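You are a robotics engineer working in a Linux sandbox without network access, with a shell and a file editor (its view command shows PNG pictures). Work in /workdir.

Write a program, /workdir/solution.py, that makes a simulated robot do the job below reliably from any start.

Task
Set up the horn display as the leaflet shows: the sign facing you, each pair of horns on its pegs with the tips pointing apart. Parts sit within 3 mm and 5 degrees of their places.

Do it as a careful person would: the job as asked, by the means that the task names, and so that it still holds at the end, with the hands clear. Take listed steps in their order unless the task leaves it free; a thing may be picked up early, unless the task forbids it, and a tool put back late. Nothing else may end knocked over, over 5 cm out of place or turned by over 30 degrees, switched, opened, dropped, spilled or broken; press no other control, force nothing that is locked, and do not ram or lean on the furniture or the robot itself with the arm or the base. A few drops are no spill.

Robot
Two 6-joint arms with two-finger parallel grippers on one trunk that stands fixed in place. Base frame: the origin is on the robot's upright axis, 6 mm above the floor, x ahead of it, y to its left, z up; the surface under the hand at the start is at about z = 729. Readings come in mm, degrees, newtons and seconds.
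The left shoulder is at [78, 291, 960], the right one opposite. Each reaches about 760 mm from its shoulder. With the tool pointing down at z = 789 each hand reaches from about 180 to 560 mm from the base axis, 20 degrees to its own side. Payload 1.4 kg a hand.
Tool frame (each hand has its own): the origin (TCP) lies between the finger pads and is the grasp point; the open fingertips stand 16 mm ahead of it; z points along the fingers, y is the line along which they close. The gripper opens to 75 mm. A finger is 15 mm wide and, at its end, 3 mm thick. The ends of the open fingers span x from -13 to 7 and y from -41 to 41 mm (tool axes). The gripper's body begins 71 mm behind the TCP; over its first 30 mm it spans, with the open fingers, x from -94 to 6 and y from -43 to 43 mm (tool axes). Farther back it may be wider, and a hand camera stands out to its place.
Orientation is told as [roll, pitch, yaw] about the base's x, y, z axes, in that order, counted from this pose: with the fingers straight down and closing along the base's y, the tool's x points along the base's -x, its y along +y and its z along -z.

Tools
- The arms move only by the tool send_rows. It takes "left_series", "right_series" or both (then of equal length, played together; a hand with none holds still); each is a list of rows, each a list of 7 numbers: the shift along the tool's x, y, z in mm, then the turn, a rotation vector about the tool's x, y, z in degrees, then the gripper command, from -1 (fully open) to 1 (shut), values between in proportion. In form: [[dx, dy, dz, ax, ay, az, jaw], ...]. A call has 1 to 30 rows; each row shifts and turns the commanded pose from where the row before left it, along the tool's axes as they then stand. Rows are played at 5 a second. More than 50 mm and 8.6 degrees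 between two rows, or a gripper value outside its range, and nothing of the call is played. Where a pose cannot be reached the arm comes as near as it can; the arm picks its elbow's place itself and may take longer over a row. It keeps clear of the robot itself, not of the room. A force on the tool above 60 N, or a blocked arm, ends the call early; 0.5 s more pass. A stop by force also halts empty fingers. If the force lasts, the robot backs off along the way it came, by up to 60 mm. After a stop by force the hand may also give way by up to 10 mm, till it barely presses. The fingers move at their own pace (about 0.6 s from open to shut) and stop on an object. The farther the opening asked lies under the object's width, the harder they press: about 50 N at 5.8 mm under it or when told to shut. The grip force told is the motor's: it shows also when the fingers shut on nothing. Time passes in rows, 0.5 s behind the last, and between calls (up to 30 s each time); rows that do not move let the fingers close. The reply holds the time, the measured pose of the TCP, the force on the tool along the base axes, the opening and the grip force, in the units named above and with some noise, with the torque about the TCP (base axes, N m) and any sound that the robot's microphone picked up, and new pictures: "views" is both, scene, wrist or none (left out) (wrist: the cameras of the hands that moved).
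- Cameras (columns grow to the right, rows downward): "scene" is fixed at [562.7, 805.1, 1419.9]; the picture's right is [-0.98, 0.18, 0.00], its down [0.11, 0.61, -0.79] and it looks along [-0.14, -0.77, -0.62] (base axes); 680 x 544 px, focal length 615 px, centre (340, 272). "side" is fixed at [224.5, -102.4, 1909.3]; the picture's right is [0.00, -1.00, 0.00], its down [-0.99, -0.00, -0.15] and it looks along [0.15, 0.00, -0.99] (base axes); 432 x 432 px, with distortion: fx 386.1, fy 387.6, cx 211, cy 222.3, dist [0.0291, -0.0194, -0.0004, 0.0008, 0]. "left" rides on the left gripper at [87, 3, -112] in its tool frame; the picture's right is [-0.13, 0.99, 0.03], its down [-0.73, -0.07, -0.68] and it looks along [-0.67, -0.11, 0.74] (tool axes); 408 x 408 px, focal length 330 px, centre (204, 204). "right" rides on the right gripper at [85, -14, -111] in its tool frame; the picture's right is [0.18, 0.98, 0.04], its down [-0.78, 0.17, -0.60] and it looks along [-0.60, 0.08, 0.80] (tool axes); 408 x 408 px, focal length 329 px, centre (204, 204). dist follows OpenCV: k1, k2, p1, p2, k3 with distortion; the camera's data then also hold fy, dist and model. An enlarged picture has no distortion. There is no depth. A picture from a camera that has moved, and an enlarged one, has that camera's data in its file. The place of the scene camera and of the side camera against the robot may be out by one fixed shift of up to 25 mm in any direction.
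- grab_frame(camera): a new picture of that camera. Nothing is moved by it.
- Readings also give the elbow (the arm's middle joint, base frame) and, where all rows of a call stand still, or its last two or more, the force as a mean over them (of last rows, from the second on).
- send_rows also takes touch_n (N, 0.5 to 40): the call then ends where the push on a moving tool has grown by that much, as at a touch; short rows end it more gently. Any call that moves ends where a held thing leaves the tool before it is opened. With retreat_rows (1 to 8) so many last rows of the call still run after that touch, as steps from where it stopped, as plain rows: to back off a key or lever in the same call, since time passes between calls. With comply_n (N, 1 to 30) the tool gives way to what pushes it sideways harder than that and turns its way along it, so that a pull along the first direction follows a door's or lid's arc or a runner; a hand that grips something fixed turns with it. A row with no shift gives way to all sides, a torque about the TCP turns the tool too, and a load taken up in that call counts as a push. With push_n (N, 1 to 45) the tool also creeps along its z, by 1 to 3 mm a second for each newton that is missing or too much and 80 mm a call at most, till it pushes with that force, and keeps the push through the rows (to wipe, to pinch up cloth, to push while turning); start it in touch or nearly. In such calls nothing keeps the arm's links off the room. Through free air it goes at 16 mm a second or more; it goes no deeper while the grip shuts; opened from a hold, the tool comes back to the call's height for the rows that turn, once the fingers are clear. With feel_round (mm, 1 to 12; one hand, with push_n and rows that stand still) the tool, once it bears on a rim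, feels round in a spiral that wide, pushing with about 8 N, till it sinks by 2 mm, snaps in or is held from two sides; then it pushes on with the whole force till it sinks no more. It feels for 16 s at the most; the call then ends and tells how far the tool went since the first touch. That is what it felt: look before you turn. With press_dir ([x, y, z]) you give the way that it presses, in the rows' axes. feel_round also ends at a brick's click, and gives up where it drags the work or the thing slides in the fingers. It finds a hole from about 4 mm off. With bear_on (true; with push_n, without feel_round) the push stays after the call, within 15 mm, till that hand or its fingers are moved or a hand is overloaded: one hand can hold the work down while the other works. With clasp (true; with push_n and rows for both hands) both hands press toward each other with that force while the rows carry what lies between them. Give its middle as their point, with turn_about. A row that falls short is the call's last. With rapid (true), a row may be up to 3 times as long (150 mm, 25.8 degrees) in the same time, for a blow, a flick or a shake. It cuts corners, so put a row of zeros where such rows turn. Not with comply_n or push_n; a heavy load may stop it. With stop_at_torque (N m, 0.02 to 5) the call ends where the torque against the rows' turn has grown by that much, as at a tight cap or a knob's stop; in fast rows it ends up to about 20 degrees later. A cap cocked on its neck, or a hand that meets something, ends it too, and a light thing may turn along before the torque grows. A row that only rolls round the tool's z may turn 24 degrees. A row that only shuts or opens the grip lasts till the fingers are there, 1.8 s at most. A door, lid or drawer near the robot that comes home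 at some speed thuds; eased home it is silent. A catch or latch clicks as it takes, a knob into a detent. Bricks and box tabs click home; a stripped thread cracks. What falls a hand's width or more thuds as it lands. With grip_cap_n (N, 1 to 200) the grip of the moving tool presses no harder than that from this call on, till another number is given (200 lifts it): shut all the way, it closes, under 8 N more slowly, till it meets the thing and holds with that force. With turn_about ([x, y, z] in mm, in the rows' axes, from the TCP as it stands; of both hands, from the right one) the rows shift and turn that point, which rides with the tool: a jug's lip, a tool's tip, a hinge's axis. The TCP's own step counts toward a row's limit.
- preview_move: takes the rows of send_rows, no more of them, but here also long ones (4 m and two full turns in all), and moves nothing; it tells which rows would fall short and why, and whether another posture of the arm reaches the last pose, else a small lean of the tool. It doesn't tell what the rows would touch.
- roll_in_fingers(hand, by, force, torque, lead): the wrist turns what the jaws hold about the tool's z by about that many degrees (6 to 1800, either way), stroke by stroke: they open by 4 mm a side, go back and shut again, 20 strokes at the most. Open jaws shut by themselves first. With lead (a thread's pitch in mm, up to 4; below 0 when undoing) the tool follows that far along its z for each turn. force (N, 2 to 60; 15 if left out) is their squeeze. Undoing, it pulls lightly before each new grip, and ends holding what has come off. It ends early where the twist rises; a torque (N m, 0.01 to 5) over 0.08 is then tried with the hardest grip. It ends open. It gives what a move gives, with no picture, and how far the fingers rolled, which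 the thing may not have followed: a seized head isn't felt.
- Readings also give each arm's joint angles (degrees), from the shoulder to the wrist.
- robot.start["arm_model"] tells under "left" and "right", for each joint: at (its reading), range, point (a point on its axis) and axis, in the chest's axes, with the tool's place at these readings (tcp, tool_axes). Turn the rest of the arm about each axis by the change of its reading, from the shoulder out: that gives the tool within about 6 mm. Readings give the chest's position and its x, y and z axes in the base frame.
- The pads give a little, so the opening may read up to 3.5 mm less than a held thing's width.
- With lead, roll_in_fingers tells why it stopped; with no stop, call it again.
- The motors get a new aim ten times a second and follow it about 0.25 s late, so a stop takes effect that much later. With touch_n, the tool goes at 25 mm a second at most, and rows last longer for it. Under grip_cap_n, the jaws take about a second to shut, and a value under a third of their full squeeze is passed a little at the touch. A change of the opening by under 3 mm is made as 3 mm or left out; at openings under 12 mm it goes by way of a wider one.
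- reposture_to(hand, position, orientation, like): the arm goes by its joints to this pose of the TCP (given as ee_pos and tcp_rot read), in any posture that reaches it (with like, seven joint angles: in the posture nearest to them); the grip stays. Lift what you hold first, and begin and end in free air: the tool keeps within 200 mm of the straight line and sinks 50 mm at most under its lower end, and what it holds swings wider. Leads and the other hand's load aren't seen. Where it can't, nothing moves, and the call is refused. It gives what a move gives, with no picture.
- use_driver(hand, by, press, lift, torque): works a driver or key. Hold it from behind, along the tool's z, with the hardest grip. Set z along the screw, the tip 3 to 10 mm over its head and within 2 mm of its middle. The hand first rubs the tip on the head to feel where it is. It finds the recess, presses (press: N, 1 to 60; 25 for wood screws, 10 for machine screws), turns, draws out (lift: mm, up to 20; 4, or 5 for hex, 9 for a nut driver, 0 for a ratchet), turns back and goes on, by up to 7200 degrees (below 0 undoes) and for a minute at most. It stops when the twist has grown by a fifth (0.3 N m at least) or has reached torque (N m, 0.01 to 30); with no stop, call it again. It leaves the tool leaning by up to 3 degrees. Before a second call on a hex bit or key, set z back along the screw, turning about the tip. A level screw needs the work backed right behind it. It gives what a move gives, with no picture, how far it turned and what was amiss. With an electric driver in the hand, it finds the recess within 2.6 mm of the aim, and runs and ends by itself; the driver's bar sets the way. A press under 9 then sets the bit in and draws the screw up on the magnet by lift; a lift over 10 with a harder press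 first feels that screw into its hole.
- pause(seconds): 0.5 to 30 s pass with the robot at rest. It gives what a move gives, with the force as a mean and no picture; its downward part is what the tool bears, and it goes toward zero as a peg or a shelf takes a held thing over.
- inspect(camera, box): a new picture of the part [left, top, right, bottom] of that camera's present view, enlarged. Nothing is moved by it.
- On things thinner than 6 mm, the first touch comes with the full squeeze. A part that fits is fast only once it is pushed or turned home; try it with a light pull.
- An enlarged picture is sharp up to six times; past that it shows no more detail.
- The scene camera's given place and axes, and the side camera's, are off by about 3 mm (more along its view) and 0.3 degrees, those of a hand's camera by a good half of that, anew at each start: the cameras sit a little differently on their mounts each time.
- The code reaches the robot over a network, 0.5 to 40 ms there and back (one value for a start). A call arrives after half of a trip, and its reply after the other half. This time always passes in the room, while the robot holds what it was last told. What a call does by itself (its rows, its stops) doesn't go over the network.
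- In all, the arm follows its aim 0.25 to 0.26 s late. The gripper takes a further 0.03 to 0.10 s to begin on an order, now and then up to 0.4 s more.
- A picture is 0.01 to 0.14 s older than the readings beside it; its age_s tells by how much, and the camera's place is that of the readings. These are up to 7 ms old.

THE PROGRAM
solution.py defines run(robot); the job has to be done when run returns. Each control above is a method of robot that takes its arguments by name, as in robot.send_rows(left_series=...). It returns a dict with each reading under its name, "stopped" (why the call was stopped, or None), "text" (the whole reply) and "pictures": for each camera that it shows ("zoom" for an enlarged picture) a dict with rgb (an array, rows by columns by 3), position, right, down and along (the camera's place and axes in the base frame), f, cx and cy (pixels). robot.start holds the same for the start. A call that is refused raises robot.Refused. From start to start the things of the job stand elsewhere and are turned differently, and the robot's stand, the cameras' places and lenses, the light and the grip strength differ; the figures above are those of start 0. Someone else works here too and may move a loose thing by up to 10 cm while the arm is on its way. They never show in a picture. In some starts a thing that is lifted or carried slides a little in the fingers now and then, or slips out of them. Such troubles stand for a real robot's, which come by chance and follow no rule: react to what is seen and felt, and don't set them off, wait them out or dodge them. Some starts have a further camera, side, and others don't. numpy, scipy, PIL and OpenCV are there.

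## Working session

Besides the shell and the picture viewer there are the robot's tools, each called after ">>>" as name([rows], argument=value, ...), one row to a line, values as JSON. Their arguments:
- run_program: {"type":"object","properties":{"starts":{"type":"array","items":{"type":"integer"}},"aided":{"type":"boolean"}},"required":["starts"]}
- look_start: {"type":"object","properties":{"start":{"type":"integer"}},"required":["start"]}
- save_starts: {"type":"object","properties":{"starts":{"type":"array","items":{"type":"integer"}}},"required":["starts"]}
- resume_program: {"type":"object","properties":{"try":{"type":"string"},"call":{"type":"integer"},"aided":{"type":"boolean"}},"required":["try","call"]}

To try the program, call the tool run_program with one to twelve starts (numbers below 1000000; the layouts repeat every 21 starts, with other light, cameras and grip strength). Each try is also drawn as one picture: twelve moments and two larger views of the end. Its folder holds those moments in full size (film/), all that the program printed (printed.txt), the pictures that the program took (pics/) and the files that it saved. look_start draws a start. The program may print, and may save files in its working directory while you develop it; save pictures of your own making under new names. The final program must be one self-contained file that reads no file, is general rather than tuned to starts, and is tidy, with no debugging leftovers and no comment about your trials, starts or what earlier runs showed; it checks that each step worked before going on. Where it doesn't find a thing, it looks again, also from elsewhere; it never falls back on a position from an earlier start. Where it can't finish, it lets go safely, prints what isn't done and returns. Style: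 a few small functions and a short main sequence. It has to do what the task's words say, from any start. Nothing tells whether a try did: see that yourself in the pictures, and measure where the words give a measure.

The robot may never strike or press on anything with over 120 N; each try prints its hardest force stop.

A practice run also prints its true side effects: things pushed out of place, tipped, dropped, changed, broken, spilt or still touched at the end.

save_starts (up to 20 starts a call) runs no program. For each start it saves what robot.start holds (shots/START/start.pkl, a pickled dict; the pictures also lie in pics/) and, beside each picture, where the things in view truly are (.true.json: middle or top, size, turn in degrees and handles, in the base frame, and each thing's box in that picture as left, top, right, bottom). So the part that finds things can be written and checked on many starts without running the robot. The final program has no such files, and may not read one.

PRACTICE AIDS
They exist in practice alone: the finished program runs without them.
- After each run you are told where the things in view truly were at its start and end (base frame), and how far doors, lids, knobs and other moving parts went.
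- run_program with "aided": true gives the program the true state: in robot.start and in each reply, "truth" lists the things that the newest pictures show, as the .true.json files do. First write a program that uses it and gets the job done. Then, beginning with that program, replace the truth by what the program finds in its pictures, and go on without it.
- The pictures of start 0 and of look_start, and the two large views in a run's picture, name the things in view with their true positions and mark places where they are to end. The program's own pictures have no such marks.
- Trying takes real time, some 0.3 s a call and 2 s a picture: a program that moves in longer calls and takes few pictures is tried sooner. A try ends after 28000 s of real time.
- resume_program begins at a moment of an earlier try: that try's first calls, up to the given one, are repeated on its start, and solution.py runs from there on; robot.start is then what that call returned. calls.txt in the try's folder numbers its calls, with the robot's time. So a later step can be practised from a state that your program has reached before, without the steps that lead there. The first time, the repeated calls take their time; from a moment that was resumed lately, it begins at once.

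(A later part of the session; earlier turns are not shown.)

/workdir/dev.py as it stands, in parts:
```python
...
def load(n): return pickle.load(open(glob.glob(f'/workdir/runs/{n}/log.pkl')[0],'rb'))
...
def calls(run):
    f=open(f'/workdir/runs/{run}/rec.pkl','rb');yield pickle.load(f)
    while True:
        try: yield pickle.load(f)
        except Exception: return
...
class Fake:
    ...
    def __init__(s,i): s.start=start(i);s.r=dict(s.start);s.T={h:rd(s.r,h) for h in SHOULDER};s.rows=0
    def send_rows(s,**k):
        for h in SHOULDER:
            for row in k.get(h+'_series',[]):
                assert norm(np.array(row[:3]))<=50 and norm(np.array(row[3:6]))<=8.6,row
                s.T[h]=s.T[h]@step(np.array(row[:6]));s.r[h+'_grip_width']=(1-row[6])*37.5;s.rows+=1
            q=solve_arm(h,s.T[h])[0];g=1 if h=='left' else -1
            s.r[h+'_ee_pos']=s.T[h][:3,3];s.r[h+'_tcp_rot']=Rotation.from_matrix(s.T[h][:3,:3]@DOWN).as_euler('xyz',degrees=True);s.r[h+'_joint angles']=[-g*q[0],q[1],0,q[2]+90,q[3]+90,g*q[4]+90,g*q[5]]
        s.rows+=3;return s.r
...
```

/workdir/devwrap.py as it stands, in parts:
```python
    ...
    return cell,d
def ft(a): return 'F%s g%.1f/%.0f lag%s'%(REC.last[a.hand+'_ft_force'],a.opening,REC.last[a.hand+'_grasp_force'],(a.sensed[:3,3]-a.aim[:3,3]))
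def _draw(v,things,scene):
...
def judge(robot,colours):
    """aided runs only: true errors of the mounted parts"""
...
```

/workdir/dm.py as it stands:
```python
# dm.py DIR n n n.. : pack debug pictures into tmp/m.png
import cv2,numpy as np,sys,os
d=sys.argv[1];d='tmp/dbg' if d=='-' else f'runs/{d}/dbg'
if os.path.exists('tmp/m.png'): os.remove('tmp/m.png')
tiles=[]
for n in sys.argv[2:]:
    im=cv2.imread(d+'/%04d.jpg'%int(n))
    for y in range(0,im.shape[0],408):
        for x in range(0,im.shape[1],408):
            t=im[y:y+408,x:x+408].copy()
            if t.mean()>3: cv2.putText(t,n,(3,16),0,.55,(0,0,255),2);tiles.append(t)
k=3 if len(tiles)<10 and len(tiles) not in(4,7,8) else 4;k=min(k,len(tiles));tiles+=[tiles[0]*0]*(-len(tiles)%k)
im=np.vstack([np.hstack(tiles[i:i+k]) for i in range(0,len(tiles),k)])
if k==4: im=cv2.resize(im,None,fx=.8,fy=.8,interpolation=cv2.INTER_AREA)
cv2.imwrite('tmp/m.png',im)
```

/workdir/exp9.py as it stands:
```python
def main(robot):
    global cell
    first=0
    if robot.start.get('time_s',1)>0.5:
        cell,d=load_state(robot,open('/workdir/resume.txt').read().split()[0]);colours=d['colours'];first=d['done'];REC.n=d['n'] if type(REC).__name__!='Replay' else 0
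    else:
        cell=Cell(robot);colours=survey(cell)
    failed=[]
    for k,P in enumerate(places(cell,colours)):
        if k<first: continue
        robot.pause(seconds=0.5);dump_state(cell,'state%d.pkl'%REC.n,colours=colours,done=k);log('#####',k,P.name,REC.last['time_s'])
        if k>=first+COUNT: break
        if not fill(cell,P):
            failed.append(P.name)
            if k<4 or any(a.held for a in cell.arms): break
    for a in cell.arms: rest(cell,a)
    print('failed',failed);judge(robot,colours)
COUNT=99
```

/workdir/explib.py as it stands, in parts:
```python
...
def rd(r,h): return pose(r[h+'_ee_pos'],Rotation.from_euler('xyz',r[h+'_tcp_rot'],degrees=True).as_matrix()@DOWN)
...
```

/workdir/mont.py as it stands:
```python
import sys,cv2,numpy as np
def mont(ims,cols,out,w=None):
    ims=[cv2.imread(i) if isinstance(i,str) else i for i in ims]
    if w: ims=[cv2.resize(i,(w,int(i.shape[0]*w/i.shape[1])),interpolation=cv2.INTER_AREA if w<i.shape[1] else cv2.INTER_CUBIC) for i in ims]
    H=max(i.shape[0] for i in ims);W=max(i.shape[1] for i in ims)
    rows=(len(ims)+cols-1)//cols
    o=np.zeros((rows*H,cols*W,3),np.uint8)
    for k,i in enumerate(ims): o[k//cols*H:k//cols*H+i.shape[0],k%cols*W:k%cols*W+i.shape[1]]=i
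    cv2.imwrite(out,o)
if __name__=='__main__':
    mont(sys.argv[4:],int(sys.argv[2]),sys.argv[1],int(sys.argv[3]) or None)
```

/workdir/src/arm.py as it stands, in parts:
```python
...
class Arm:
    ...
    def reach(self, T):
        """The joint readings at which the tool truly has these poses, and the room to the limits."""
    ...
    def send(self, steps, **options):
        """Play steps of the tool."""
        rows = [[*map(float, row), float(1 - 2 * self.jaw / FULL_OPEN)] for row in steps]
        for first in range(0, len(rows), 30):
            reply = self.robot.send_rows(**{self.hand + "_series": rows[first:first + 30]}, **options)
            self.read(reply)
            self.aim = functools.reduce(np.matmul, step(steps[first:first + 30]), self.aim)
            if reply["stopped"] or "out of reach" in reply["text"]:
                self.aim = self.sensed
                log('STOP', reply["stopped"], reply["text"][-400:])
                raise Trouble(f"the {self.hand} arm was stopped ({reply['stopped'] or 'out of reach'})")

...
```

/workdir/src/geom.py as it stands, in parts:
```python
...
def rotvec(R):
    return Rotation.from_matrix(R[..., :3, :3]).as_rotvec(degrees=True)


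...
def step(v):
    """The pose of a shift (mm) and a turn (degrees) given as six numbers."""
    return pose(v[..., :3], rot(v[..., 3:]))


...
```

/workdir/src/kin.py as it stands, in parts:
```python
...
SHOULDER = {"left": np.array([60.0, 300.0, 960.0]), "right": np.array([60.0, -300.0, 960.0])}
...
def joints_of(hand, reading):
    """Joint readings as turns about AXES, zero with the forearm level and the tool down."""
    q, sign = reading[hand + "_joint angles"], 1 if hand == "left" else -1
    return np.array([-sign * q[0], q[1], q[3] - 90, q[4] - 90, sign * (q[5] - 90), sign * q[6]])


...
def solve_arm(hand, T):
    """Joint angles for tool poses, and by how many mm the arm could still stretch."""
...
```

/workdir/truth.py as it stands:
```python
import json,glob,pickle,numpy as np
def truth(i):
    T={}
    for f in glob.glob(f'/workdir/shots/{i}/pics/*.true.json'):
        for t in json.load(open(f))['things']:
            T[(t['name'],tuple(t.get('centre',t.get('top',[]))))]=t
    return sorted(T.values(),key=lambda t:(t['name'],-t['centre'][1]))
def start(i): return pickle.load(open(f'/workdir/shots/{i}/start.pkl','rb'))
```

View /workdir/runs/016_start5/film.png

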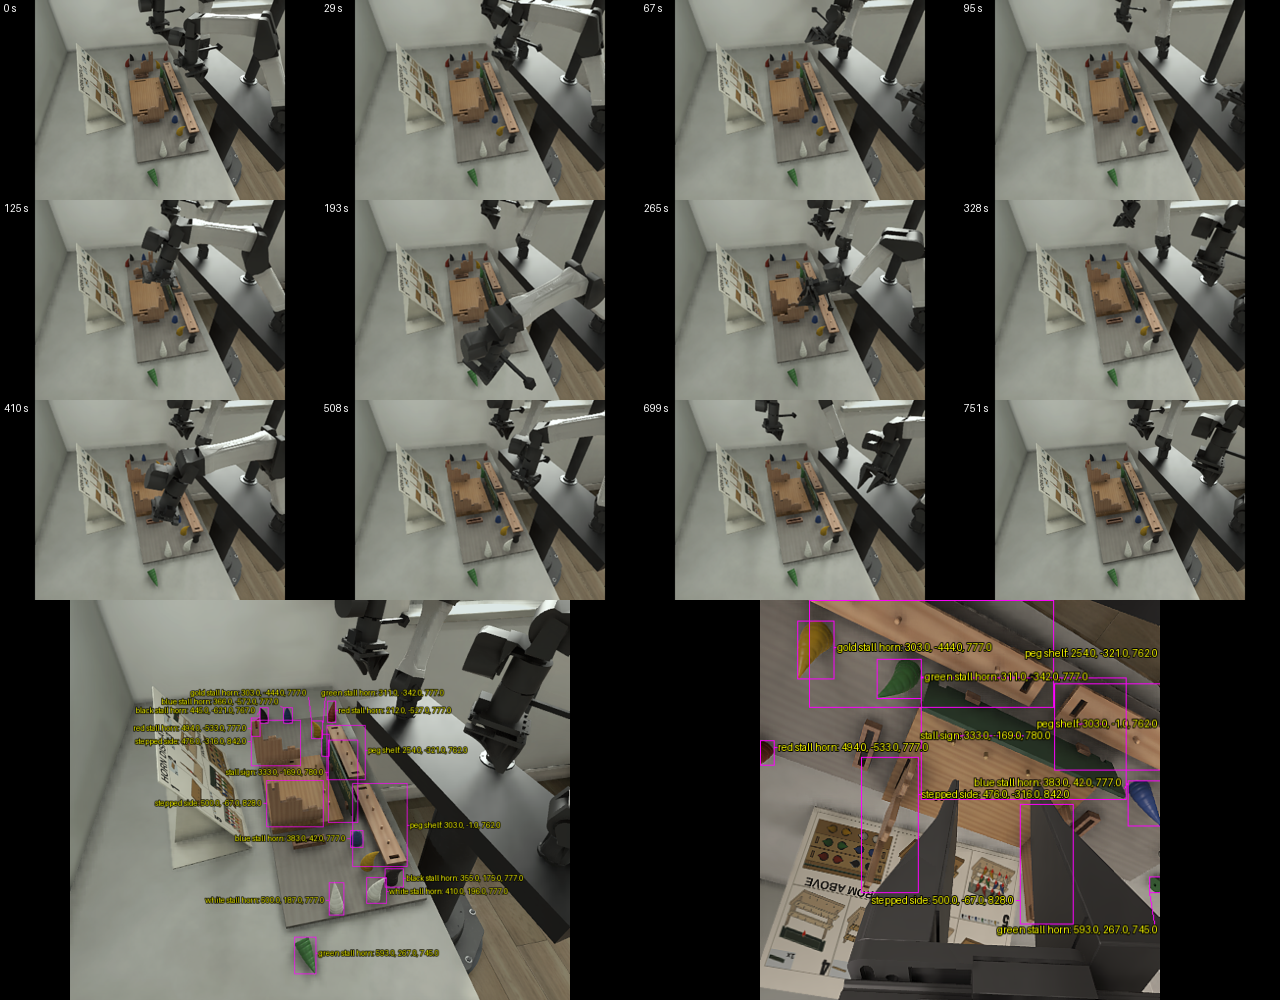

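```bash
cd /workdir && cut -c1-190 runs/016_start5/log.txt | sed -n 1,75p | grep -v 'track'
```

```text
[118] ##### 0 left side 203.7
[118] == mount 3.48 right side  [ 52.4  -8.  104.5] [ 0.   6.7 -7.4] [0. 0. 0.]
[125] pregrip [-0.4 -0.1  0.8 -0.3 -0.5 -0. ]
[127] grip 26.2 26.9 [ 0.1  0.   0.8 -0.1 -0.5 -0.3] F[0.5, -0.6, 0.5] g26.2/30 lag[ 0.7  0.5 -0.2]
[129] hold F[-0.1, -0.7, -2.0] g26.2/30 lag[-0.7  0.5 -1. ]
[133] gauge [[0.62, 467.0], [0.49, 114.0]] seat [ 0.1  0.  -0.1  0.2 -0.   0.1] piv [-0.8 -1.5 -2.4] [-0.4 -0.1  0. ] [-0.3 -0.  -0. ]
[133]   off [ 1.2 -2.9 29.3 -1.   0.1 -1.1]
[137] gauge [[0.68, 356.0], [0.83, 97.0]] seat [-0.2  0.1  0.5  0.   0.1 -0. ] piv [-0.2 -1.  -1. ] [ 0.8 -1.   0.7] [-0.3 -0.9 -1.1]
[137]   off [-0.3 -0.5 19.  -0.  -0.1 -0.1]
[139]   poised [ 0.3  0.9 18.1  0.2  0.1 -0.1] F[-1.6, -0.3, -0.5] g26.2/30 lag[ 1.1 -0.9  0.1]
[140]   lower 5.32 -0.15 F[1.4, -1.5, 2.7] g26.2/31 lag[ 0.1 -0.7 -0. ]
[141]   lower 10.63 3.93 F[1.2, -2.2, 9.1] g26.2/31 lag[ 0.4 -0.9  4.1]
[145] gauge [[0.7, 324.0], [0.82, 72.0]] seat [-0.1  0.   0.2 -0.1  0.  -0.1] piv [ 0.9 -0.5  0.9] [ 0.3 -0.8  0.9] [-0.3 -0.8 -0.9]
[145]   off [-0.3  1.9 13.   0.9  0.4 -0.3]
[149]   poised [-0.4  0.2 17.3  0.1 -0.1  0.3] F[2.3, -0.2, -2.7] g26.2/31 lag[-0.  -0.5 -2. ]
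[150]   lower 4.95 1.16 F[1.2, 0.0, 1.1] g26.2/30 lag[ 0.1 -0.2 -0.8]
[151]   lower 9.91 4.49 F[-1.7, -2.9, 4.4] g26.2/31 lag[-0.1 -0.7  2.6]
[155] gauge [[0.7, 325.0], [0.8, 70.0]] seat [-0.   0.  -0.   0.   0.1 -0. ] piv [-0.2  0.6 -0.1] [ 0.1 -0.8  0.9] [-0.4 -0.8 -1.1]
[155]   off [ 0.2  2.5 13.5  0.6 -0.1  0.1]
[160]   poised [-1.6  0.1 17.6 -0.1  0.1  0. ] F[-2.3, -1.4, -1.1] g26.2/30 lag[ 1.  -0.7 -1.4]
[161]   lower 5.11 0.44 F[3.2, -1.1, 3.0] g26.2/30 lag[ 0.3 -0.9 -0.9]
[162]   lower 10.23 4.13 F[1.9, -2.4, 6.5] g26.2/30 lag[ 0.1 -1.3  2.8]
[166] gauge [[0.6, 324.0], [0.55, 98.0]] seat [ 0.1 -0.1 -0.2 -0.1  0.2  0.1] piv [ 0.3 -0.2 -0.1] [-0.7 -0.3 -0.3] [-0.3 -0.2 -0.3]
[166]   off [-2.7  0.  12.8 -0.2  0.7 -0.3]
[168]   poised [ 0.1 -0.1 16.3 -0.  -0.1  0.3] F[-0.7, 0.1, -1.4] g26.2/30 lag[ 1.  -0.9 -2.2]
[169]   lower 8.94 0.59 F[-1.8, -1.8, -0.9] g26.2/30 lag[ 0.6 -1.7 -1.6]
[172] gauge [[0.73, 319.0], [0.77, 92.0]] seat [-0.1  0.1  0.2  0.   0.1 -0.1] piv [-0.6 -0.3 -0. ] [ 0.1 -0.9  1. ] [-0.4 -0.6 -0.6]
[172]   off [-0.4 -1.3  7.8 -0.3 -0.1  0.3]
[173]   lower 5.41 0.34 F[0.9, 0.3, -0.1] g26.2/31 lag[ 0.6 -2.  -1.3]
[174]   lower 10.82 1.95 F[0.5, -1.5, 1.2] g26.2/30 lag[ 0.6 -1.5  0.3]
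[174]   home 3 [-0.6 -1.2 -1.1 -0.3 -0.1  0.2] F[0.5, -1.5, 1.2] g26.2/30 lag[ 0.6 -1.5  0.3]
[180] gauge [[0.66, 559.0], [0.6, 118.0]] seat [-0.4  0.  -0.3  0.1  0.1  0.2] piv [-2.2  3.2  0. ] [-0.1  0.1 -0.1] [-0.3 -0.1 -0.1] [-0.1 -0.3 -0.7]
[180]   off [-0.4  0.  -0.3  0.1  0.1  0.2]
[181] ##### 1 right side 253.3
[181] == hand over 4.47 left side  [ 55.6  -0.  108.8] [-9.5  0.  -3.1] [0. 0. 0.]
[191] pregrip [-0.7  0.1  0.2 -0.4 -0.3 -0.1]
[193] grip 8.8 8.57 [-0.1  3.   0.5 -1.3 -0.1 -0.5] F[-0.2, 0.7, -0.6] g8.8/33 lag[-0.3  2.4 -0.3]
[195] hold F[7.2, -5.5, -13.0] g9.2/34 lag[ -9.6   8.4 -23.6]
[198] hold F[0.7, -0.3, -0.1] g8.4/30 lag[-1.3 -0.6 -1.4]
[207] pregrip [-0.2  0.1  0.6 -0.2 -0.   0.3]
[209] grip 8.2 8.57 [ 0.1 -0.1  0.5 -0.2 -0.   0.2] F[-0.4, 0.1, 0.5] g8.2/39 lag[ 1.2  0.6 -1.1]
[212] hold F[0.7, -0.5, 0.0] g8.2/39 lag[ 1.6  0.8 -1.1]
[212] == mount 0.31 right side  [-1.5  0.2 63. ] [ 6.6  0.  -7.5] [0. 0. 0.]
[216] gauge [[0.74, 293.0], [0.44, 108.0]] seat [ 0.3 -0.   0.2 -0.1  0.5  0.1] piv [-2.1 -1.8  1.7] [-0.8 -2.   3.5]
[216]   off [-5.3 -1.7 31.6 -0.6  1.2 -0.1]
[219] gauge [[0.74, 304.0], [0.26, 94.0]] seat [-0.1  0.1  0.2  0.  -0.1 -0. ] piv [ 1.5 -0.6 -5.6] [ 1.1 -0.7 -0.3]
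[219]   off [ 3.8 -0.4 15.8 -0.1  0.  -0.1]
[220]   poised [-0.3 -0.1 16.1 -0.1  0.1 -0.1] F[0.8, -0.6, -0.5] g8.2/39 lag[-0.7  0.2 -3. ]
[221]   lower 8.69 4.77 F[-1.0, -1.3, 5.8] g8.2/39 lag[ 1.8 -0.5  1.8]
[224] gauge [[0.76, 257.0], [0.27, 98.0]] seat [-0.  -0.  -0.1 -0.   0.1  0. ] piv [-0.8 -1.8 -1.5] [-0.  -2.1 -1.5]
[224]   off [ 2.4 -1.7 11.8  0.5 -0.6 -0.3]
[228]   poised [ 0.4 -0.2 18.   0.1 -0.  -0. ] F[-0.3, -0.4, -0.8] g8.2/39 lag[-1.5 -0.3 -3. ]
[229]   lower 5.26 1.07 F[-0.6, -0.5, 0.1] g8.2/39 lag[-1.2 -0.  -2. ]
[230]   lower 10.52 3.4 F[0.1, -0.4, 2.2] g8.0/39 lag[1.  0.1 0.4]
[233] gauge [[0.73, 259.0], [0.34, 83.0]] seat [ 0.2  0.  -0.1 -0.   0.1 -0. ] piv [-0.7 -2.6  0.5] [-0.8 -4.3 -0.3]
[233]   off [ 2.8 -1.9 12.  -0.2 -0.3 -0.1]
[237]   poised [-0.7  0.8 17.2  0.1  0.1 -0.1] F[1.0, 0.2, -0.2] g8.0/39 lag[-1.2  1.1 -3.8]
[238]   lower 4.92 2.01 F[-0.3, -0.2, -0.3] g8.0/39 lag[-0.8  0.4 -1.8]
[239]   lower 9.84 4.1 F[-1.7, -0.9, 3.8] g8.0/39 lag[1.1 0.6 0.3]
[242] gauge [[0.74, 260.0], [0.21, 84.0]] seat [-0.1 -0.   0.1 -0.  -0.1  0.1] piv [-0.4  1.4 -2.5] [-0.9 -3.1 -3.2]
[242]   off [ 2.7  2.3  9.6  0.6 -0.7 -0.2]
[243]   lower 6.51 5.55 F[-1.6, 0.0, 8.6] g8.2/40 lag[4.3 0.2 3.4]
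```

```bash
cd /workdir && grep -E '^\[(18[2-9]|19[0-9])\]' runs/016_start5/log.txt | cut -c1-170; python dm.py 016_start5 $(ls runs/016_start5/dbg | sed 's/.jpg//' | awk '$1>181 && $1<196'); awk '/##### 4/,/##### 5/' runs/016_start2/log.txt | grep -v -E 'track|gauge' | cut -c1-150 | head -50
```

```text
[185] track side [0.71] [-1.8  6.7  0.3  0.2 -0.1 -3.7]
[187] track side [0.73] [-1.5  1.5  0.7  0.2 -0.1 -1.1]
[189] track side [0.76] [-1.8  0.9  1.  -0.7 -0.  -2.3]
[191] pregrip [-0.7  0.1  0.2 -0.4 -0.3 -0.1]
[193] grip 8.8 8.57 [-0.1  3.   0.5 -1.3 -0.1 -0.5] F[-0.2, 0.7, -0.6] g8.8/33 lag[-0.3  2.4 -0.3]
[195] track side [0.3, 0.61] [-0.7 -3.3 -0.2  4.3 -2.   0.2]
[195] hold F[7.2, -5.5, -13.0] g9.2/34 lag[ -9.6   8.4 -23.6]
[198] track side [0.73] [-0.1  1.7  0.4 -1.3 -0.1  0.6]
[198] hold F[0.7, -0.3, -0.1] g8.4/30 lag[-1.3 -0.6 -1.4]
[311] ##### 4 sign 349.5
[311] == mount 2.32 right sign  [ 0.  10.1 58.5] [-0.   4.1 -9.1] [ 0. -2.  0.]
[318] pregrip [-0.3  0.2  0.3 -0.1  0.1 -0.2]
[320] grip 4.9 5.63 [-0.1  0.2  0.9 -0.   0.  -0.1] F[-0.6, -0.4, 0.1] g4.9/56 lag[-1.2 -0.4 -1. ]
[322] hold F[-0.7, 0.8, -1.8] g4.9/56 lag[ 0.4 -0.3 -3.3]
[328]   off [ 0.8 -4.9 40.6 -0.9  0.2 -0.7]
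[334]   off [ 1.3 -2.5 37.4 -0.3  0.4 -0.6]
[335]   poised [ 1.1  0.8 35.1  0.2 -0.  -0.1] F[3.4, 0.4, -1.0] g4.9/56 lag[-0.4 -2.5 -2.8]
[336]   lower 6.31 -1.27 F[1.4, -0.5, -0.5] g4.9/57 lag[-1.2 -3.4 -4.1]
[337]   lower 12.61 1.22 F[1.2, -0.1, 4.5] g4.9/56 lag[-0.5 -1.9 -1.4]
[338]   lower 18.92 6.48 F[0.3, -0.3, 10.6] g4.9/56 lag[ 0.  -2.7  4.2]
[344]   off [-0.4  1.2 20.5  1.  -0.7  0.1]
[348]   poised [ 1.7 -0.  34.9 -0.1 -0.2 -0.1] F[-1.0, 0.2, -1.5] g4.9/56 lag[-0.6 -1.2 -2.7]
[349]   lower 6.2 1.32 F[2.2, -0.6, -0.8] g4.9/56 lag[-0.8  0.3 -1.3]
[350]   lower 12.41 4.12 F[2.6, -0.5, 3.0] g4.9/56 lag[0.3 2.7 1.7]
[356]   off [ 3.7 -0.6 27.7  1.8 -0.2 -0.2]
[360]   poised [ 1.4 -0.7 35.5 -0.3 -0.1  0.1] F[-2.0, 0.1, -0.8] g4.9/57 lag[-0.5 -2.  -2.3]
[361]   lower 6.53 -1.23 F[-2.4, -0.3, -1.1] g4.9/56 lag[-0.4 -1.9 -3.6]
[362]   lower 13.06 1.49 F[1.3, 0.2, 4.3] g4.9/56 lag[-0.1 -2.2 -0.7]
[363]   lower 19.59 4.52 F[0.5, -0.2, 10.2] g4.9/56 lag[ 0.1 -2.5  2.5]
[369]   off [ 0.9  3.4 24.3 -3.6 -0.6  0.1]
[375]   poised [ 1.7  0.2 35.1  0.1 -0.1  0.2] F[0.3, 0.0, -1.5] g4.9/56 lag[-0.7 -0.9 -1.9]
[376]   lower 6.24 1.95 F[3.5, -0.6, 1.3] g4.9/57 lag[-0.8  0.9  0.2]
[377]   lower 12.48 5.12 F[1.4, -0.5, 5.7] g4.9/56 lag[-0.3  2.6  3.4]
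[383]   off [ 1.5 -0.8 24.6  3.  -0.4 -0.1]
[386]   poised [ 2.2 -0.3 34.1 -0.4 -0.1  0. ] F[-0.3, -0.8, -1.2] g4.9/56 lag[-0.5 -1.1 -2.2]
[387]   lower 6.16 2.01 F[1.3, 0.0, 0.3] g4.9/56 lag[-0.7  1.1 -0. ]
[388]   lower 12.33 5.9 F[1.4, 0.2, 4.4] g4.9/56 lag[-0.1  3.6  4.2]
[394]   off [ 4.2  1.3 31.2  0.7 -0.2 -0.2]
[398]   poised [ 1.6 -0.3 33.5 -0.2  0.1 -0.2] F[1.7, 0.2, -0.4] g4.9/56 lag[-0.   0.3 -2.4]
[399]   lower 8.68 4.96 F[1.4, 0.3, 1.8] g4.9/56 lag[0.7 3.3 3. ]
[405]   off [ 2.3  4.2 32.2  0.1  0.  -0.1]
[410]   poised [ 1.4  0.4 34.1  0.1  0.2 -0.1] F[3.6, 0.9, 0.6] g4.9/56 lag[-0.5 -1.2 -3.6]
[411]   lower 8.91 5.41 F[1.6, -0.9, 6.5] g4.9/56 lag[-0.3  1.3  2.2]
[417]   off [ 1.5  6.5 32.6 -0.3 -0.1  0.1]
[423]   poised [ 0.6 -0.8 35.2 -0.2  0.1  0. ] F[-0.2, 0.3, -0.6] g4.9/56 lag[-0.6 -1.7 -2.3]
[424]   lower 6.35 -1.97 F[1.6, -0.2, -1.0] g4.9/56 lag[-0.7 -1.3 -4.4]
[425]   lower 12.7 1.54 F[1.2, -0.2, 2.6] g4.9/56 lag[-0.3 -0.9 -0.7]
[426]   lower 19.05 6.41 F[0.1, -1.5, 11.0] g4.9/57 lag[ 0.1 -0.6  4.6]
[432]   off [-0.6 -0.1 21.   0.8 -0.5  0.1]
[432] TROUBLE the sign did not go into its joints
[435] == mount 1.75 right sign  [-0.2  8.5 56.9] [ 0.   4.3 -9. ] [ 0. -2.  0.]
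[441]   off [ 4.7 -1.2 43.5 -0.6  0.  -0.4]
[447]   off [-0.1 -1.  34.8 -0.4  0.7 -0.1]
[451]   poised [ 1.6  0.4 33.6  0.2 -0.  -0. ] F[0.2, 0.2, -0.5] g4.9/57 lag[-0.4 -2.1 -3.9]
[452]   lower 8.77 4.16 F[1.6, -0.2, 6.7] g4.9/56 lag[-0.9 -1.3  0.5]
[458]   off [ 0.9  1.7 29.5 -0.5 -0.7  0.2]
[459]   poised [ 1.7  0.2 34.7 -0.1 -0.3 -0.1] F[-0.4, 0.2, -1.0] g4.9/56 lag[-0.5 -1.2 -3. ]
[460]   lower 6.13 -0.46 F[0.9, -0.5, 0.1] g4.9/56 lag[-1.  -0.7 -3.5]
[461]   lower 12.25 -1.11 F[1.0, 0.5, -0.9] g4.9/56 lag[ 0.3 -0.8 -4.1]
```

View /workdir/tmp/m.png

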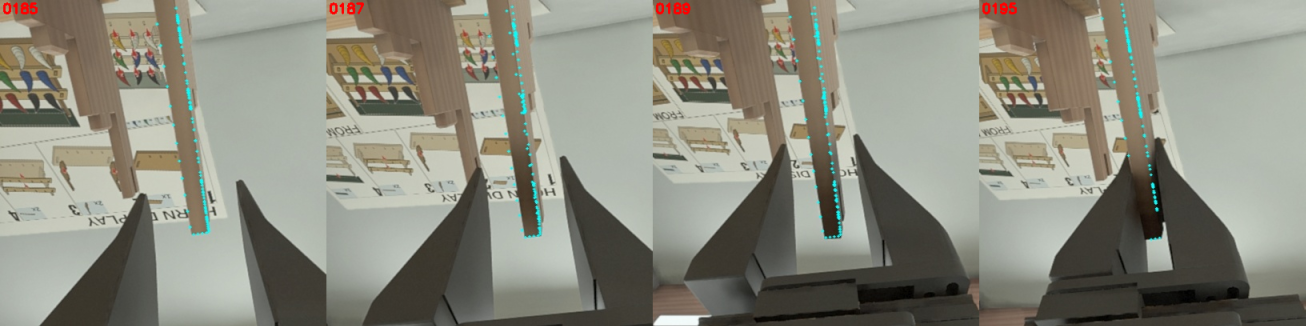

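```bash
cd /workdir
cat > tmp/a.py <<'E'
from dev import *
D=[]
for run in ('016_start2','016_start5','016_start7','016_start14'):
    it=calls(run);s=next(it);aim={h:rd(s,h) for h in SHOULDER};last=s
    for n,(name,k,r) in enumerate(it,1):
        if name!='send_rows' or isinstance(r,str): continue
        for h in SHOULDER:
            if h+'_series' in k:
                a0=aim[h];rows=np.array(k[h+'_series'])
                for row in rows: aim[h]=aim[h]@step(row[:6])
                if r['stopped'] or 'out of reach' in r['text']: aim[h]=rd(r,h);print(run,n,h,joints_of(h,r).round(),r['text'][-260:].replace('\n',' '));continue
                D.append((run,n,h,len(rows),a0,aim[h],rd(last,h),rd(r,h),r[h+'_ft_force'],r['time_s']-last['time_s']))
        last=r
pickle.dump(D,open('tmp/moves.pkl','wb'));print(len(D))
E
python - < tmp/a.py
cat > tmp/a.py <<'E'
from dev import *
import matplotlib
E
python - < tmp/a.py
```

```text
016_start2 879 right [ 61.  26.  36. -39. -34.  85.] he arm can: row 12 (row 12: the arm would meet the robot's body; short by 7.0 mm and 5.0 degrees) right joints allow a turn about the tool's z of: [210.0, -30.0] chest position: [0.0, -0.1, 960.1] chest axes: [[1.0, 0.0, 0.0], [0.0, 1.0, 0.0], [0.0, 0.0, 1.0]]
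016_start7 807 left [  32.   -4.   73. -113.  -21.  -22.] right_joint angles: [45.7, -19.7, 0.0, 105.8, 85.1, 90.5, 1.4] right_elbow: [11.9, -349.2, 1209.1] left joints allow a turn about the tool's z of: [90.0, -150.0] chest position: [0.1, -0.1, 959.9] chest axes: [[1.0, 0.0, 0.0], [0.0, 1.0, 0.0], [0.0, 0.0, 1.0]]
016_start7 810 left [  31.   -4.   73. -113.  -21.  -22.] right_joint angles: [45.7, -19.7, 0.0, 105.8, 85.1, 90.5, 1.4] right_elbow: [11.9, -349.2, 1209.1] left joints allow a turn about the tool's z of: [90.0, -150.0] chest position: [0.1, -0.1, 959.9] chest axes: [[1.0, 0.0, 0.0], [0.0, 1.0, 0.0], [0.0, 0.0, 1.0]]
016_start7 813 left [  31.   -5.   72. -112.  -20.  -23.] right_joint angles: [45.7, -19.7, 0.0, 105.8, 85.1, 90.5, 1.4] right_elbow: [11.9, -349.2, 1209.1] left joints allow a turn about the tool's z of: [90.0, -150.0] chest position: [0.1, -0.1, 959.9] chest axes: [[1.0, 0.0, 0.0], [0.0, 1.0, 0.0], [0.0, 0.0, 1.0]]
016_start14 735 right [ 11. -54.  45. -14.   3. -14.] s the arm can: row 11 (row 11: the arm would meet the robot's body; short by 7.0 mm and 7.0 degrees) right joints allow a turn about the tool's z of: [80.0, 0.0] chest position: [0.1, -0.1, 960.1] chest axes: [[1.0, 0.0, 0.0], [0.0, 1.0, 0.0], [0.0, 0.0, 1.0]]
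1655Traceback (most recent call last):
  File "<stdin>", line 2, in <module>
ModuleNotFoundError: No module named 'matplotlib'
```

```bash
cd /workdir && cat > tmp/a.py <<'E'
from dev import *
import re
np.set_printoptions(precision=2,suppress=True,linewidth=200)
for n,c in enumerate(calls('016_start7')):
    if n in(807,813): print(re.findall('.{0,30}out of reach.*',c[2]['text']))
D=pickle.load(open('tmp/moves.pkl','rb'))
Q=lambda h,T:solve_arm(h,T)[0]
for run in ('016_start2','016_start5','016_start7','016_start14'):
  for h in SHOULDER:
    d=[x for x in D if x[0]==run and x[2]==h and abs(x[8][2])<3]
    if len(d)<80: continue
    a0,a1,s0,s1=(Q(h,np.array([x[i] for x in d])) for i in (4,5,6,7));dq=a1-a0;e0=s0-a0;e1=s1-a1
    print(run,h,len(d))
    for j in range(6):
        o=''
        for lo,hi in ((-99,-2),(-2,-.4),(-.4,-.1),(-.1,-.001),(-.001,.001),(.001,.1),(.1,.4),(.4,2),(2,99)):
            m=(dq[:,j]>lo)&(dq[:,j]<=hi);v=e1[m,j];o+=' %5.2f~%.2f'%(np.median(v),1.48*np.median(abs(v-np.median(v))))
        m=abs(dq[:,j])<.1;m0=abs(dq).max(1)<.001;print('  J',j+1,o,'corr %.2f still %.3f'%(np.corrcoef(e0[m&~m0,j],e1[m&~m0,j])[0,1],np.median(abs(e1-e0)[m0,j])))
E
python - < tmp/a.py 2>&1 | grep -v -i warn
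```

```text
  return _methods._mean(a, axis=axis, dtype=dtype,
  ret = ret.dtype.type(ret / rcount)
  c = cov(x, y, rowvar, dtype=dtype)
  c *= np.true_divide(1, fact)
  c *= np.true_divide(1, fact)
  avg = a.mean(axis, **keepdims_kw)
  ret = um.true_divide(
["left hand out of reach, approached as far as the arm can: row 10 (row 10: the arm would meet the robot's body; short by 6.0 mm and 1.0 degrees)"]
["left hand out of reach, approached as far as the arm can: row 1 (row 1: the arm would meet the robot's body; short by 8.0 mm and 7.0 degrees)"]
016_start2 left 97
  J 1   0.01~0.16  0.09~0.01 -0.10~0.00 -0.08~0.08  0.08~0.10  0.10~0.32  0.09~0.00 -0.07~0.01  0.06~0.16 corr 0.97 still 0.000
  J 2  -0.17~0.29 -0.44~0.51 -0.62~0.20 -0.39~0.14 -0.51~0.14   nan~nan -0.12~0.00 -0.95~0.14 -0.40~0.41 corr -0.31 still 0.002
  J 3   0.40~0.58  0.64~0.85  1.36~0.00  0.75~0.00  0.26~0.46   nan~nan  1.51~0.48  0.83~0.74  0.23~0.47 corr nan still 0.008
  J 4   0.14~0.49 -0.40~0.31 -0.08~0.67 -0.21~0.14  0.00~0.67   nan~nan -0.54~0.17 -0.02~0.43 -0.13~0.31 corr -0.76 still 0.002
  J 5   0.20~0.15  0.41~0.34  0.05~0.20  0.05~0.12 -0.04~0.09 -0.10~0.18  0.09~0.24 -0.26~0.07 -0.08~0.16 corr 0.78 still 0.000
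  J 6   0.27~0.28 -0.46~0.55  0.14~0.23 -0.08~0.14 -0.18~0.14 -0.10~0.08 -0.01~0.23 -0.29~0.00 -0.19~0.16 corr 0.84 still 0.000
016_start2 right 329
  J 1  -0.01~0.20  0.11~0.12  0.22~0.12  0.03~0.15  0.07~0.26 -0.01~0.13 -0.10~0.09 -0.01~0.31  0.07~0.21 corr 0.88 still 0.016
  J 2   0.07~0.27 -0.10~0.35 -0.12~0.37  0.01~0.21  0.10~0.33  0.09~0.25 -0.20~0.31 -0.20~0.36 -0.06~0.26 corr 0.81 still 0.024
  J 3   0.39~0.53  0.73~0.57  0.26~0.63  0.36~0.32  0.23~0.55  1.01~0.62  0.63~0.61  0.32~0.61  0.29~0.50 corr 0.79 still 0.023
  J 4   0.02~0.43  0.07~0.58 -0.18~0.49 -0.26~0.86 -0.15~0.42 -0.36~0.36 -0.32~0.36 -0.44~0.57 -0.27~0.41 corr 0.78 still 0.054
  J 5   0.17~0.22 -0.01~0.30 -0.05~0.19 -0.14~0.41 -0.01~0.25 -0.09~0.31 -0.21~0.24 -0.27~0.26 -0.10~0.16 corr 0.83 still 0.004
  J 6  -0.00~0.41 -0.04~0.36 -0.11~0.23 -0.23~0.17 -0.24~0.29 -0.35~0.23 -0.43~0.23 -0.37~0.31 -0.41~0.24 corr 0.85 still 0.011
016_start5 left 114
  J 1  -0.18~0.29 -0.23~0.01   nan~nan -0.24~0.00 -0.66~0.23   nan~nan -0.36~0.00 -0.13~0.08 -0.19~0.16 corr nan still 0.021
  J 2  -0.07~0.33  0.04~0.30 -0.08~0.19 -0.10~0.00  0.02~0.22   nan~nan   nan~nan -0.25~0.16 -0.32~0.38 corr nan still 0.017
  J 3   0.42~0.64  0.31~0.12   nan~nan   nan~nan -0.10~0.11   nan~nan -0.05~0.04  0.04~0.03  0.02~0.47 corr nan still 0.025
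  J 4   0.20~0.57  0.25~0.26  0.01~0.30   nan~nan  0.10~0.16   nan~nan   nan~nan  0.35~0.00 -0.12~0.44 corr nan still 0.009
  J 5   0.23~0.14  0.57~0.30   nan~nan   nan~nan  0.18~0.28   nan~nan  0.04~0.00   nan~nan -0.17~0.17 corr nan still 0.052
  J 6   0.67~0.37  0.26~0.09   nan~nan   nan~nan  0.93~0.32   nan~nan  0.63~0.81 -0.02~0.00  0.17~0.33 corr nan still 0.021
016_start5 right 173
  J 1   0.06~0.17  0.06~0.16  0.16~0.04  0.02~0.10 -0.03~0.10 -0.02~0.10  0.02~0.13 -0.10~0.03  0.00~0.15 corr 0.84 still 0.000
  J 2   0.16~0.23  0.42~0.12  0.38~0.19  0.34~0.28  0.24~0.16  0.19~0.18  0.24~0.25  0.11~0.23  0.06~0.21 corr 0.90 still 0.000
  J 3   0.19~0.36  0.18~0.41  0.03~0.40  0.21~0.20  0.02~0.26 -0.20~0.08  0.02~0.37 -0.00~0.24  0.13~0.27 corr 0.66 still 0.000
  J 4  -0.31~0.33  0.00~0.44 -0.02~0.47 -0.35~0.24 -0.46~0.26 -0.16~0.11 -0.25~0.25 -0.53~0.29 -0.50~0.33 corr 0.26 still 0.000
  J 5   0.07~0.13  0.20~0.22  0.03~0.22 -0.22~0.09 -0.09~0.21 -0.15~0.09 -0.35~0.19 -0.22~0.13 -0.15~0.14 corr 0.77 still 0.000
  J 6  -0.01~0.22 -0.17~0.12  0.09~0.17  0.07~0.14 -0.17~0.13 -0.11~0.14 -0.06~0.13 -0.21~0.06 -0.34~0.21 corr 0.82 still 0.000
016_start7 left 253
  J 1   0.08~0.15  0.10~0.09  0.14~0.08  0.08~0.10 -0.09~0.56  0.05~0.11  0.09~0.16  0.13~0.23  0.04~0.10 corr 0.77 still 0.005
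  J 2   0.10~0.23  0.41~0.39  0.28~0.33  0.17~0.14 -0.19~0.06  0.05~0.28  0.17~0.26 -0.03~0.24 -0.08~0.17 corr 0.68 still 0.008
  J 3   0.04~0.39 -0.35~0.57 -0.29~0.20 -0.44~0.58  0.27~1.34 -0.27~0.35 -0.30~0.32 -0.40~0.68 -0.33~0.56 corr 0.76 still 0.005
  J 4   0.27~0.51  0.70~0.75  0.62~0.82  0.49~0.60 -0.86~0.76  0.32~1.06  0.07~0.55  0.03~0.62 -0.18~0.48 corr 0.70 still 0.002
  J 5   0.19~0.17  0.40~0.58  0.35~0.38  0.59~0.28  0.35~0.58  0.49~0.35  0.25~0.68  0.22~0.46 -0.22~0.30 corr 0.85 still 0.000
  J 6   0.20~0.26  0.07~0.36  0.12~0.10  0.06~0.13  0.10~0.57 -0.01~0.14 -0.06~0.12 -0.14~0.13 -0.16~0.21 corr 0.90 still 0.005
016_start7 right 207
  J 1   0.06~0.09  0.24~0.01  0.12~0.07  0.05~0.06  0.04~0.14  0.05~0.07 -0.05~0.02  0.02~0.11  0.03~0.15 corr 0.56 still 0.013
  J 2  -0.04~0.39 -0.12~0.48  0.11~0.27 -0.04~0.21 -0.21~0.37  0.00~0.03 -0.28~0.39 -0.13~0.40 -0.43~0.55 corr 0.93 still 0.012
  J 3   0.28~0.79  0.74~0.86  0.27~0.50  0.00~0.53  0.23~0.93   nan~nan -0.02~0.46  0.03~0.79  0.13~0.58 corr 0.49 still 0.025
  J 4   0.08~0.52  0.76~0.44  0.19~1.18  0.52~0.74  0.04~0.60   nan~nan  0.31~0.50 -0.24~0.53  0.23~0.72 corr 0.98 still 0.037
  J 5   0.02~0.21 -0.15~0.30 -0.03~0.30 -0.08~0.25 -0.18~0.15 -0.29~0.22 -0.16~0.24 -0.37~0.09 -0.29~0.19 corr 0.83 still 0.021
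  J 6  -0.13~0.41 -0.07~0.12 -0.14~0.02 -0.16~0.09 -0.24~0.30 -0.23~0.12 -0.23~0.09 -0.40~0.29 -0.46~0.27 corr 0.72 still 0.028
016_start14 left 254
  J 1   0.04~0.25  0.01~0.12  0.02~0.03 -0.00~0.05  0.00~0.22  0.01~0.04 -0.05~0.14 -0.10~0.08 -0.11~0.14 corr 0.76 still 0.022
  J 2   0.22~0.47  1.22~1.57  0.78~1.22  1.01~0.72  0.00~0.53  1.19~0.67  0.97~1.11  0.06~1.22 -0.12~0.37 corr 0.85 still 0.014
  J 3   0.16~1.14 -2.05~2.97 -0.83~1.42 -2.16~0.00  0.59~0.52 -1.54~2.94 -0.06~0.96 -2.43~3.00 -0.11~0.79 corr 0.91 still 0.014
  J 4   0.09~0.50  3.75~2.77  2.68~1.52  0.11~0.42 -0.15~0.40  2.11~3.47  2.09~2.62  2.62~3.70 -0.06~0.82 corr 0.97 still 0.026
  J 5   0.23~0.19  0.53~0.33  0.61~0.28  0.28~0.56 -0.09~0.25  0.34~0.50  0.01~0.48  0.01~0.48 -0.12~0.17 corr 0.78 still 0.013
  J 6  -0.12~0.21 -1.29~1.60 -0.77~1.16 -1.21~1.48 -0.38~0.58 -1.90~1.56 -1.96~1.26 -2.14~0.95 -0.36~0.24 corr 0.91 still 0.044
016_start14 right 128
  J 1   0.01~0.13 -0.22~0.00  0.06~0.04  0.07~0.09 -0.04~0.11  0.12~0.12 -0.06~0.07 -0.03~0.07 -0.09~0.18 corr 0.76 still 0.004
  J 2   0.08~0.25  0.36~0.02  0.17~0.24  0.16~0.02  0.02~0.09  0.09~0.05  0.08~0.22 -0.01~0.10 -0.13~0.25 corr 0.18 still 0.011
  J 3   0.01~0.47 -0.04~0.18 -0.02~0.17 -0.05~0.17 -0.22~0.33 -0.13~0.13 -0.11~0.17 -0.03~0.16 -0.27~0.25 corr -0.20 still 0.007
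  J 4   0.28~0.38  0.77~0.57  0.54~0.33  0.98~0.16  0.18~0.40  0.62~0.00  0.66~0.19  0.22~0.43 -0.03~0.31 corr 0.05 still 0.004
  J 5   0.27~0.20  0.31~0.14  0.23~0.07 -0.05~0.36  0.07~0.17  0.22~0.25 -0.14~0.11  0.01~0.08 -0.09~0.15 corr 0.95 still 0.029
  J 6   0.27~0.16  0.15~0.12  0.18~0.38 -0.15~0.13  0.03~0.11 -0.11~0.10  0.10~0.04  0.19~0.00 -0.10~0.18 corr 0.94 still 0.026
```

```bash
cd /workdir && cat > tmp/a.py <<'E'
from dev import *
np.set_printoptions(precision=1,suppress=True,linewidth=200,sign=' ',floatmode='fixed')
D=pickle.load(open('tmp/moves.pkl','rb'))
def w(A,B): return np.r_[B[:3,3]-A[:3,3],rotvec(B[:3,:3]@A[:3,:3].T)]
for x in D:
    if x[0]=='016_start5' and (144<x[1]<150 or 155<x[1]<161) or x[0]=='016_start2' and (369<x[1]<376 or 405<x[1]<411 or 417<x[1]<424):
        print(x[1],x[3],'cmd',w(x[4],x[5]),'got',w(x[6],x[7]),'lag',w(x[5],x[7]),'dq',10*(solve_arm(x[2],x[5])[0]-solve_arm(x[2],x[4])[0]).round(1),10*(solve_arm(x[2],x[7])[0]-solve_arm(x[2],x[6])[0]).round(1))
E
python - < tmp/a.py | sed 's/\.0\b//g; s/  */ /g'; cat exp6.py
```

```text
370 5 cmd [ 1.8 -8.1 11.2 3.4 0.3 0.3] got [ 1.6 -6.7 9.7 4 0.5 0.1] lag [-0.4 -1.4 -2.3 -0.7 0.1 -0.7] dq [-20 14 -36 30 38 17] [-20 12 -27 23 43 14]
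371 1 cmd [ 0 -0.8 1.1 -0.3 -0.2 0.1] got [ 0 -1.2 0.3 -0.1 -0.1 0.3] lag [-0.4 -1.8 -3.2 -0.4 0.2 -0.5] dq [-0 -1 -2 2 -3 2] [-1 2 -4 3 -0 4]
372 1 cmd [-0 -0 0.9 -0.3 -0.2 -0.1] got [ 0.9 -0.4 0.8 -0 -0.1 -0] lag [ 0.5 -2.2 -3.2 -0.1 0.3 -0.5] dq [ 1 -2 1 -1 -3 -1] [-0 2 -6 2 -0 0]
373 1 cmd [-0.6 0.2 0.4 -0.3 -0.1 -0] got [-1.4 0.9 0.2 -0.4 -0.2 0.1] lag [-0.3 -1.6 -3.4 -0.3 0.2 -0.3] dq [ 1 -4 4 -2 -3 -1] [ 2 -6 9 -4 -4 -0]
374 1 cmd [ 0.5 -0.4 0.3 -0 0 -0.1] got [ 0.4 0.2 1.6 -0 -0.1 0.1] lag [-0.3 -1 -2.1 -0.2 0.2 -0.1] dq [-0 1 -3 1 -0 -1] [ 0 2 -6 4 0 0]
375 1 cmd [ 0.2 -0.5 -0.8 -0 0.1 -0.2] got [-0.2 -0.4 -0.5 0 0 0] lag [-0.7 -0.9 -1.9 -0.2 0.1 0] dq [-0 -0 2 -2 -0 -1] [-0 -1 3 -2 0 1]
406 2 cmd [-1 -4 2.2 -0.1 -0 0.1] got [-1.2 -5.2 -1.3 -0.8 0 -0.1] lag [ 0.5 1.1 -2.6 0.3 0.1 -0.3] dq [-4 -2 -2 6 -0 6] [-4 -4 7 -0 -7 5]
407 2 cmd [ 0.3 0.9 2.2 0.4 -0 0.1] got [-0.2 -0.2 2.2 -0.2 0 -0] lag [ 0.1 -0 -2.6 -0.3 0.1 -0.5] dq [-0 2 -7 5 5 1] [ 0 1 -7 7 -2 0]
408 2 cmd [ 0.3 1 0.8 0.6 -0 0.1] got [-0.3 -0.5 -0.1 0.2 -0.2 0.1] lag [-0.6 -1.5 -3.5 -0.7 -0 -0.5] dq [-1 1 -2 -0 6 1] [-1 -3 7 -5 2 2]
409 2 cmd [ 0.6 1.3 0.9 0.4 0.1 0] got [ 0.6 1.4 0.9 0.9 0.4 0.4] lag [-0.6 -1.4 -3.5 -0.2 0.3 -0.1] dq [ 0 4 -7 4 4 -1] [ -1 9 -15 10 10 3]
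410 1 cmd [ 0.2 0.4 0.2 -0.2 -0.1 -0.2] got [ 0.3 0.6 0.1 -0.1 0 -0.4] lag [-0.5 -1.2 -3.6 -0.1 0.4 -0.3] dq [ 1 -3 4 -4 -2 -3] [ 1 -2 4 -3 -2 -5]
418 3 cmd [-1.3 -7.7 1.8 0.2 0.1 -0.1] got [-0.7 -7.6 0.1 -0.2 0.2 -0.3] lag [-0.2 0.7 -3.4 -0.1 0.2 -0.4] dq [-10 -3 2 6 4 9] [-8 -2 2 4 -1 6]
419 1 cmd [-0.4 -0.1 1 0.3 -0.1 0.2] got [-0.4 -1.2 2.1 0.2 -0.3 0.3] lag [-0.2 -0.4 -2.3 -0.1 0 -0.3] dq [-1 -1 1 -0 3 2] [-2 -2 -0 1 3 5]
420 1 cmd [-0 0.7 -0.4 0.1 0.1 -0] got [-0.1 -0.2 -0.7 0 0.2 -0] lag [-0.3 -1.3 -2.6 -0.3 0.2 -0.3] dq [ 1 0 1 -1 1 -1] [-0 2 -1 2 0 0]
421 1 cmd [-0.1 0.8 0 0.1 -0.1 -0] got [-0.6 1.1 -1.5 0 0.2 -0] lag [-0.8 -1 -4.1 -0.4 0.4 -0.3] dq [ 1 -1 3 -3 1 -1] [ 1 -1 4 -3 -0 -2]
422 1 cmd [ 0.4 0.1 1 0.1 -0.2 0] got [ 0.7 -0.8 2.4 -0 -0.3 -0] lag [-0.5 -1.9 -2.8 -0.5 0.3 -0.3] dq [-0 -1 -1 -1 1 0] [-1 -0 -5 3 -0 1]
423 1 cmd [-0.1 0.6 -0.5 0.1 0 0] got [-0.2 0.9 -0.1 0 0.1 0] lag [-0.6 -1.7 -2.3 -0.6 0.4 -0.3] dq [ 0 -1 3 -2 1 -0] [ 1 1 -1 1 -0 -1]
146 2 cmd [-0.2 0.2 4.7 -1 -0.2 0.3] got [ 0 0.7 2.2 -0.9 -0.3 0.6] lag [ 0.4 -0 -1 0.3 0.1 -0.2] dq [ 3 1 -16 19 -9 5] [ 3 3 -14 15 -7 8]
147 2 cmd [ 0.1 -0.2 1.7 -0.1 0 -0.2] got [ 0.7 -0.4 2 -0.6 0.1 -0.1] lag [ 1 -0.2 -0.7 -0.3 0.1 -0.1] dq [ 0 -1 -2 2 -1 -2] [ 1 4 -14 12 -6 0]
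148 1 cmd [-0.4 0 0.4 0.3 -0 -0.1] got [-1.1 -1 -1.7 0 0.1 -0.1] lag [ 0.3 -1.3 -2.8 -0.5 0.3 -0] dq [-1 -3 7 -6 3 -2] [-1 -3 8 -4 1 0]
149 2 cmd [ 0.3 0.7 1.5 0.3 -0.1 -0.1] got [ 0 1.4 2.3 0.6 -0.3 0.2] lag [-0 -0.5 -2 -0.3 0.1 0.3] dq [-0 -2 1 -3 2 -2] [ 0 -4 4 -5 5 0]
156 2 cmd [-1.3 -1.4 3.7 -0.5 0.2 -0.2] got [-1.5 -1.7 0.2 -0.5 0.4 -0] lag [ 0.5 -0.3 -2.7 0.1 0.2 0.1] dq [ 0 -3 -5 12 -5 -0] [-0 0 -3 10 -4 2]
157 2 cmd [ 0.3 0.2 2.3 0 -0.1 -0.1] got [ 0 -0.4 2.8 -0.4 -0.3 -0.3] lag [ 0.2 -0.9 -2.2 -0.3 -0 -0.2] dq [ 0 -1 -3 2 -0 -1] [ 1 -6 4 -2 -6 -3]
158 1 cmd [ 0.3 0.5 0.5 0.2 0.1 0.2] got [ 1.1 0.2 0.7 0.1 -0.2 0.3] lag [ 1 -1.2 -2.1 -0.4 -0.2 -0.1] dq [-0 3 -5 4 3 1] [-0 3 -7 4 1 3]
159 1 cmd [-0.4 0.4 0.1 0.2 0.2 0] got [ 0.1 0.2 0.8 0.3 0.1 0] lag [ 1.5 -1.4 -1.3 -0.3 -0.3 -0.1] dq [-0 0 -0 1 2 -1] [-1 1 -2 1 4 -0]
160 1 cmd [-0.5 0.2 -0.5 -0 0.1 -0] got [-1 0.9 -0.5 -0.2 0.3 -0] lag [ 1 -0.7 -1.4 -0.4 -0.1 -0.1] dq [ 0 -0 1 -0 -0 -1] [ 1 1 -2 3 -1 -2]
def main(robot):
    cell=Cell(robot);a=cell.arms[0]
    def err(): return (a.sensed[:3,3]-a.aim[:3,3]).round(1).tolist()
    def to(T,n=1,**k):
        P=between(a.aim,T,np.linspace(0,1,n+1));a.send(offset(P[:-1],P[1:]),**k)
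    for p,tl in (((450,50,950),10),((560,0,960),35)):
        T=pose(p,rot(-Z*30)@rot(-Y*tl)@DOWN)
        to(T,14);log('arrive',err())
        for i in range(6): a.read(robot.pause(seconds=0.5));log('pause',err())
        for i in range(6): to(a.aim);log('zero',err())
        for d in [(0,0,-.5)]*4+[(.5,0,0)]*3+[(-.5,0,0)]*3+[(0,1,0),(0,-1,0),(0,0,-5),(0,0,5),(0,0,-5)]:
            to(pose(d)@a.aim);log('step',d,err())
        for n in (2,5,10,25):
          for d in [(0,0,15),(0,0,-15)]:
            to(pose(d)@a.aim,n);log('slow',n,d,err())
        for k in range(3):
            to(pose((0,0,20))@T,2)
            to(T,4)
            for i in range(6):
                log('loop',(a.sensed[:3,3]-T[:3,3]),rotvec(a.sensed@inv(T)));to(between(a.sensed,T,0.7)@inv(a.sensed)@a.aim)
```

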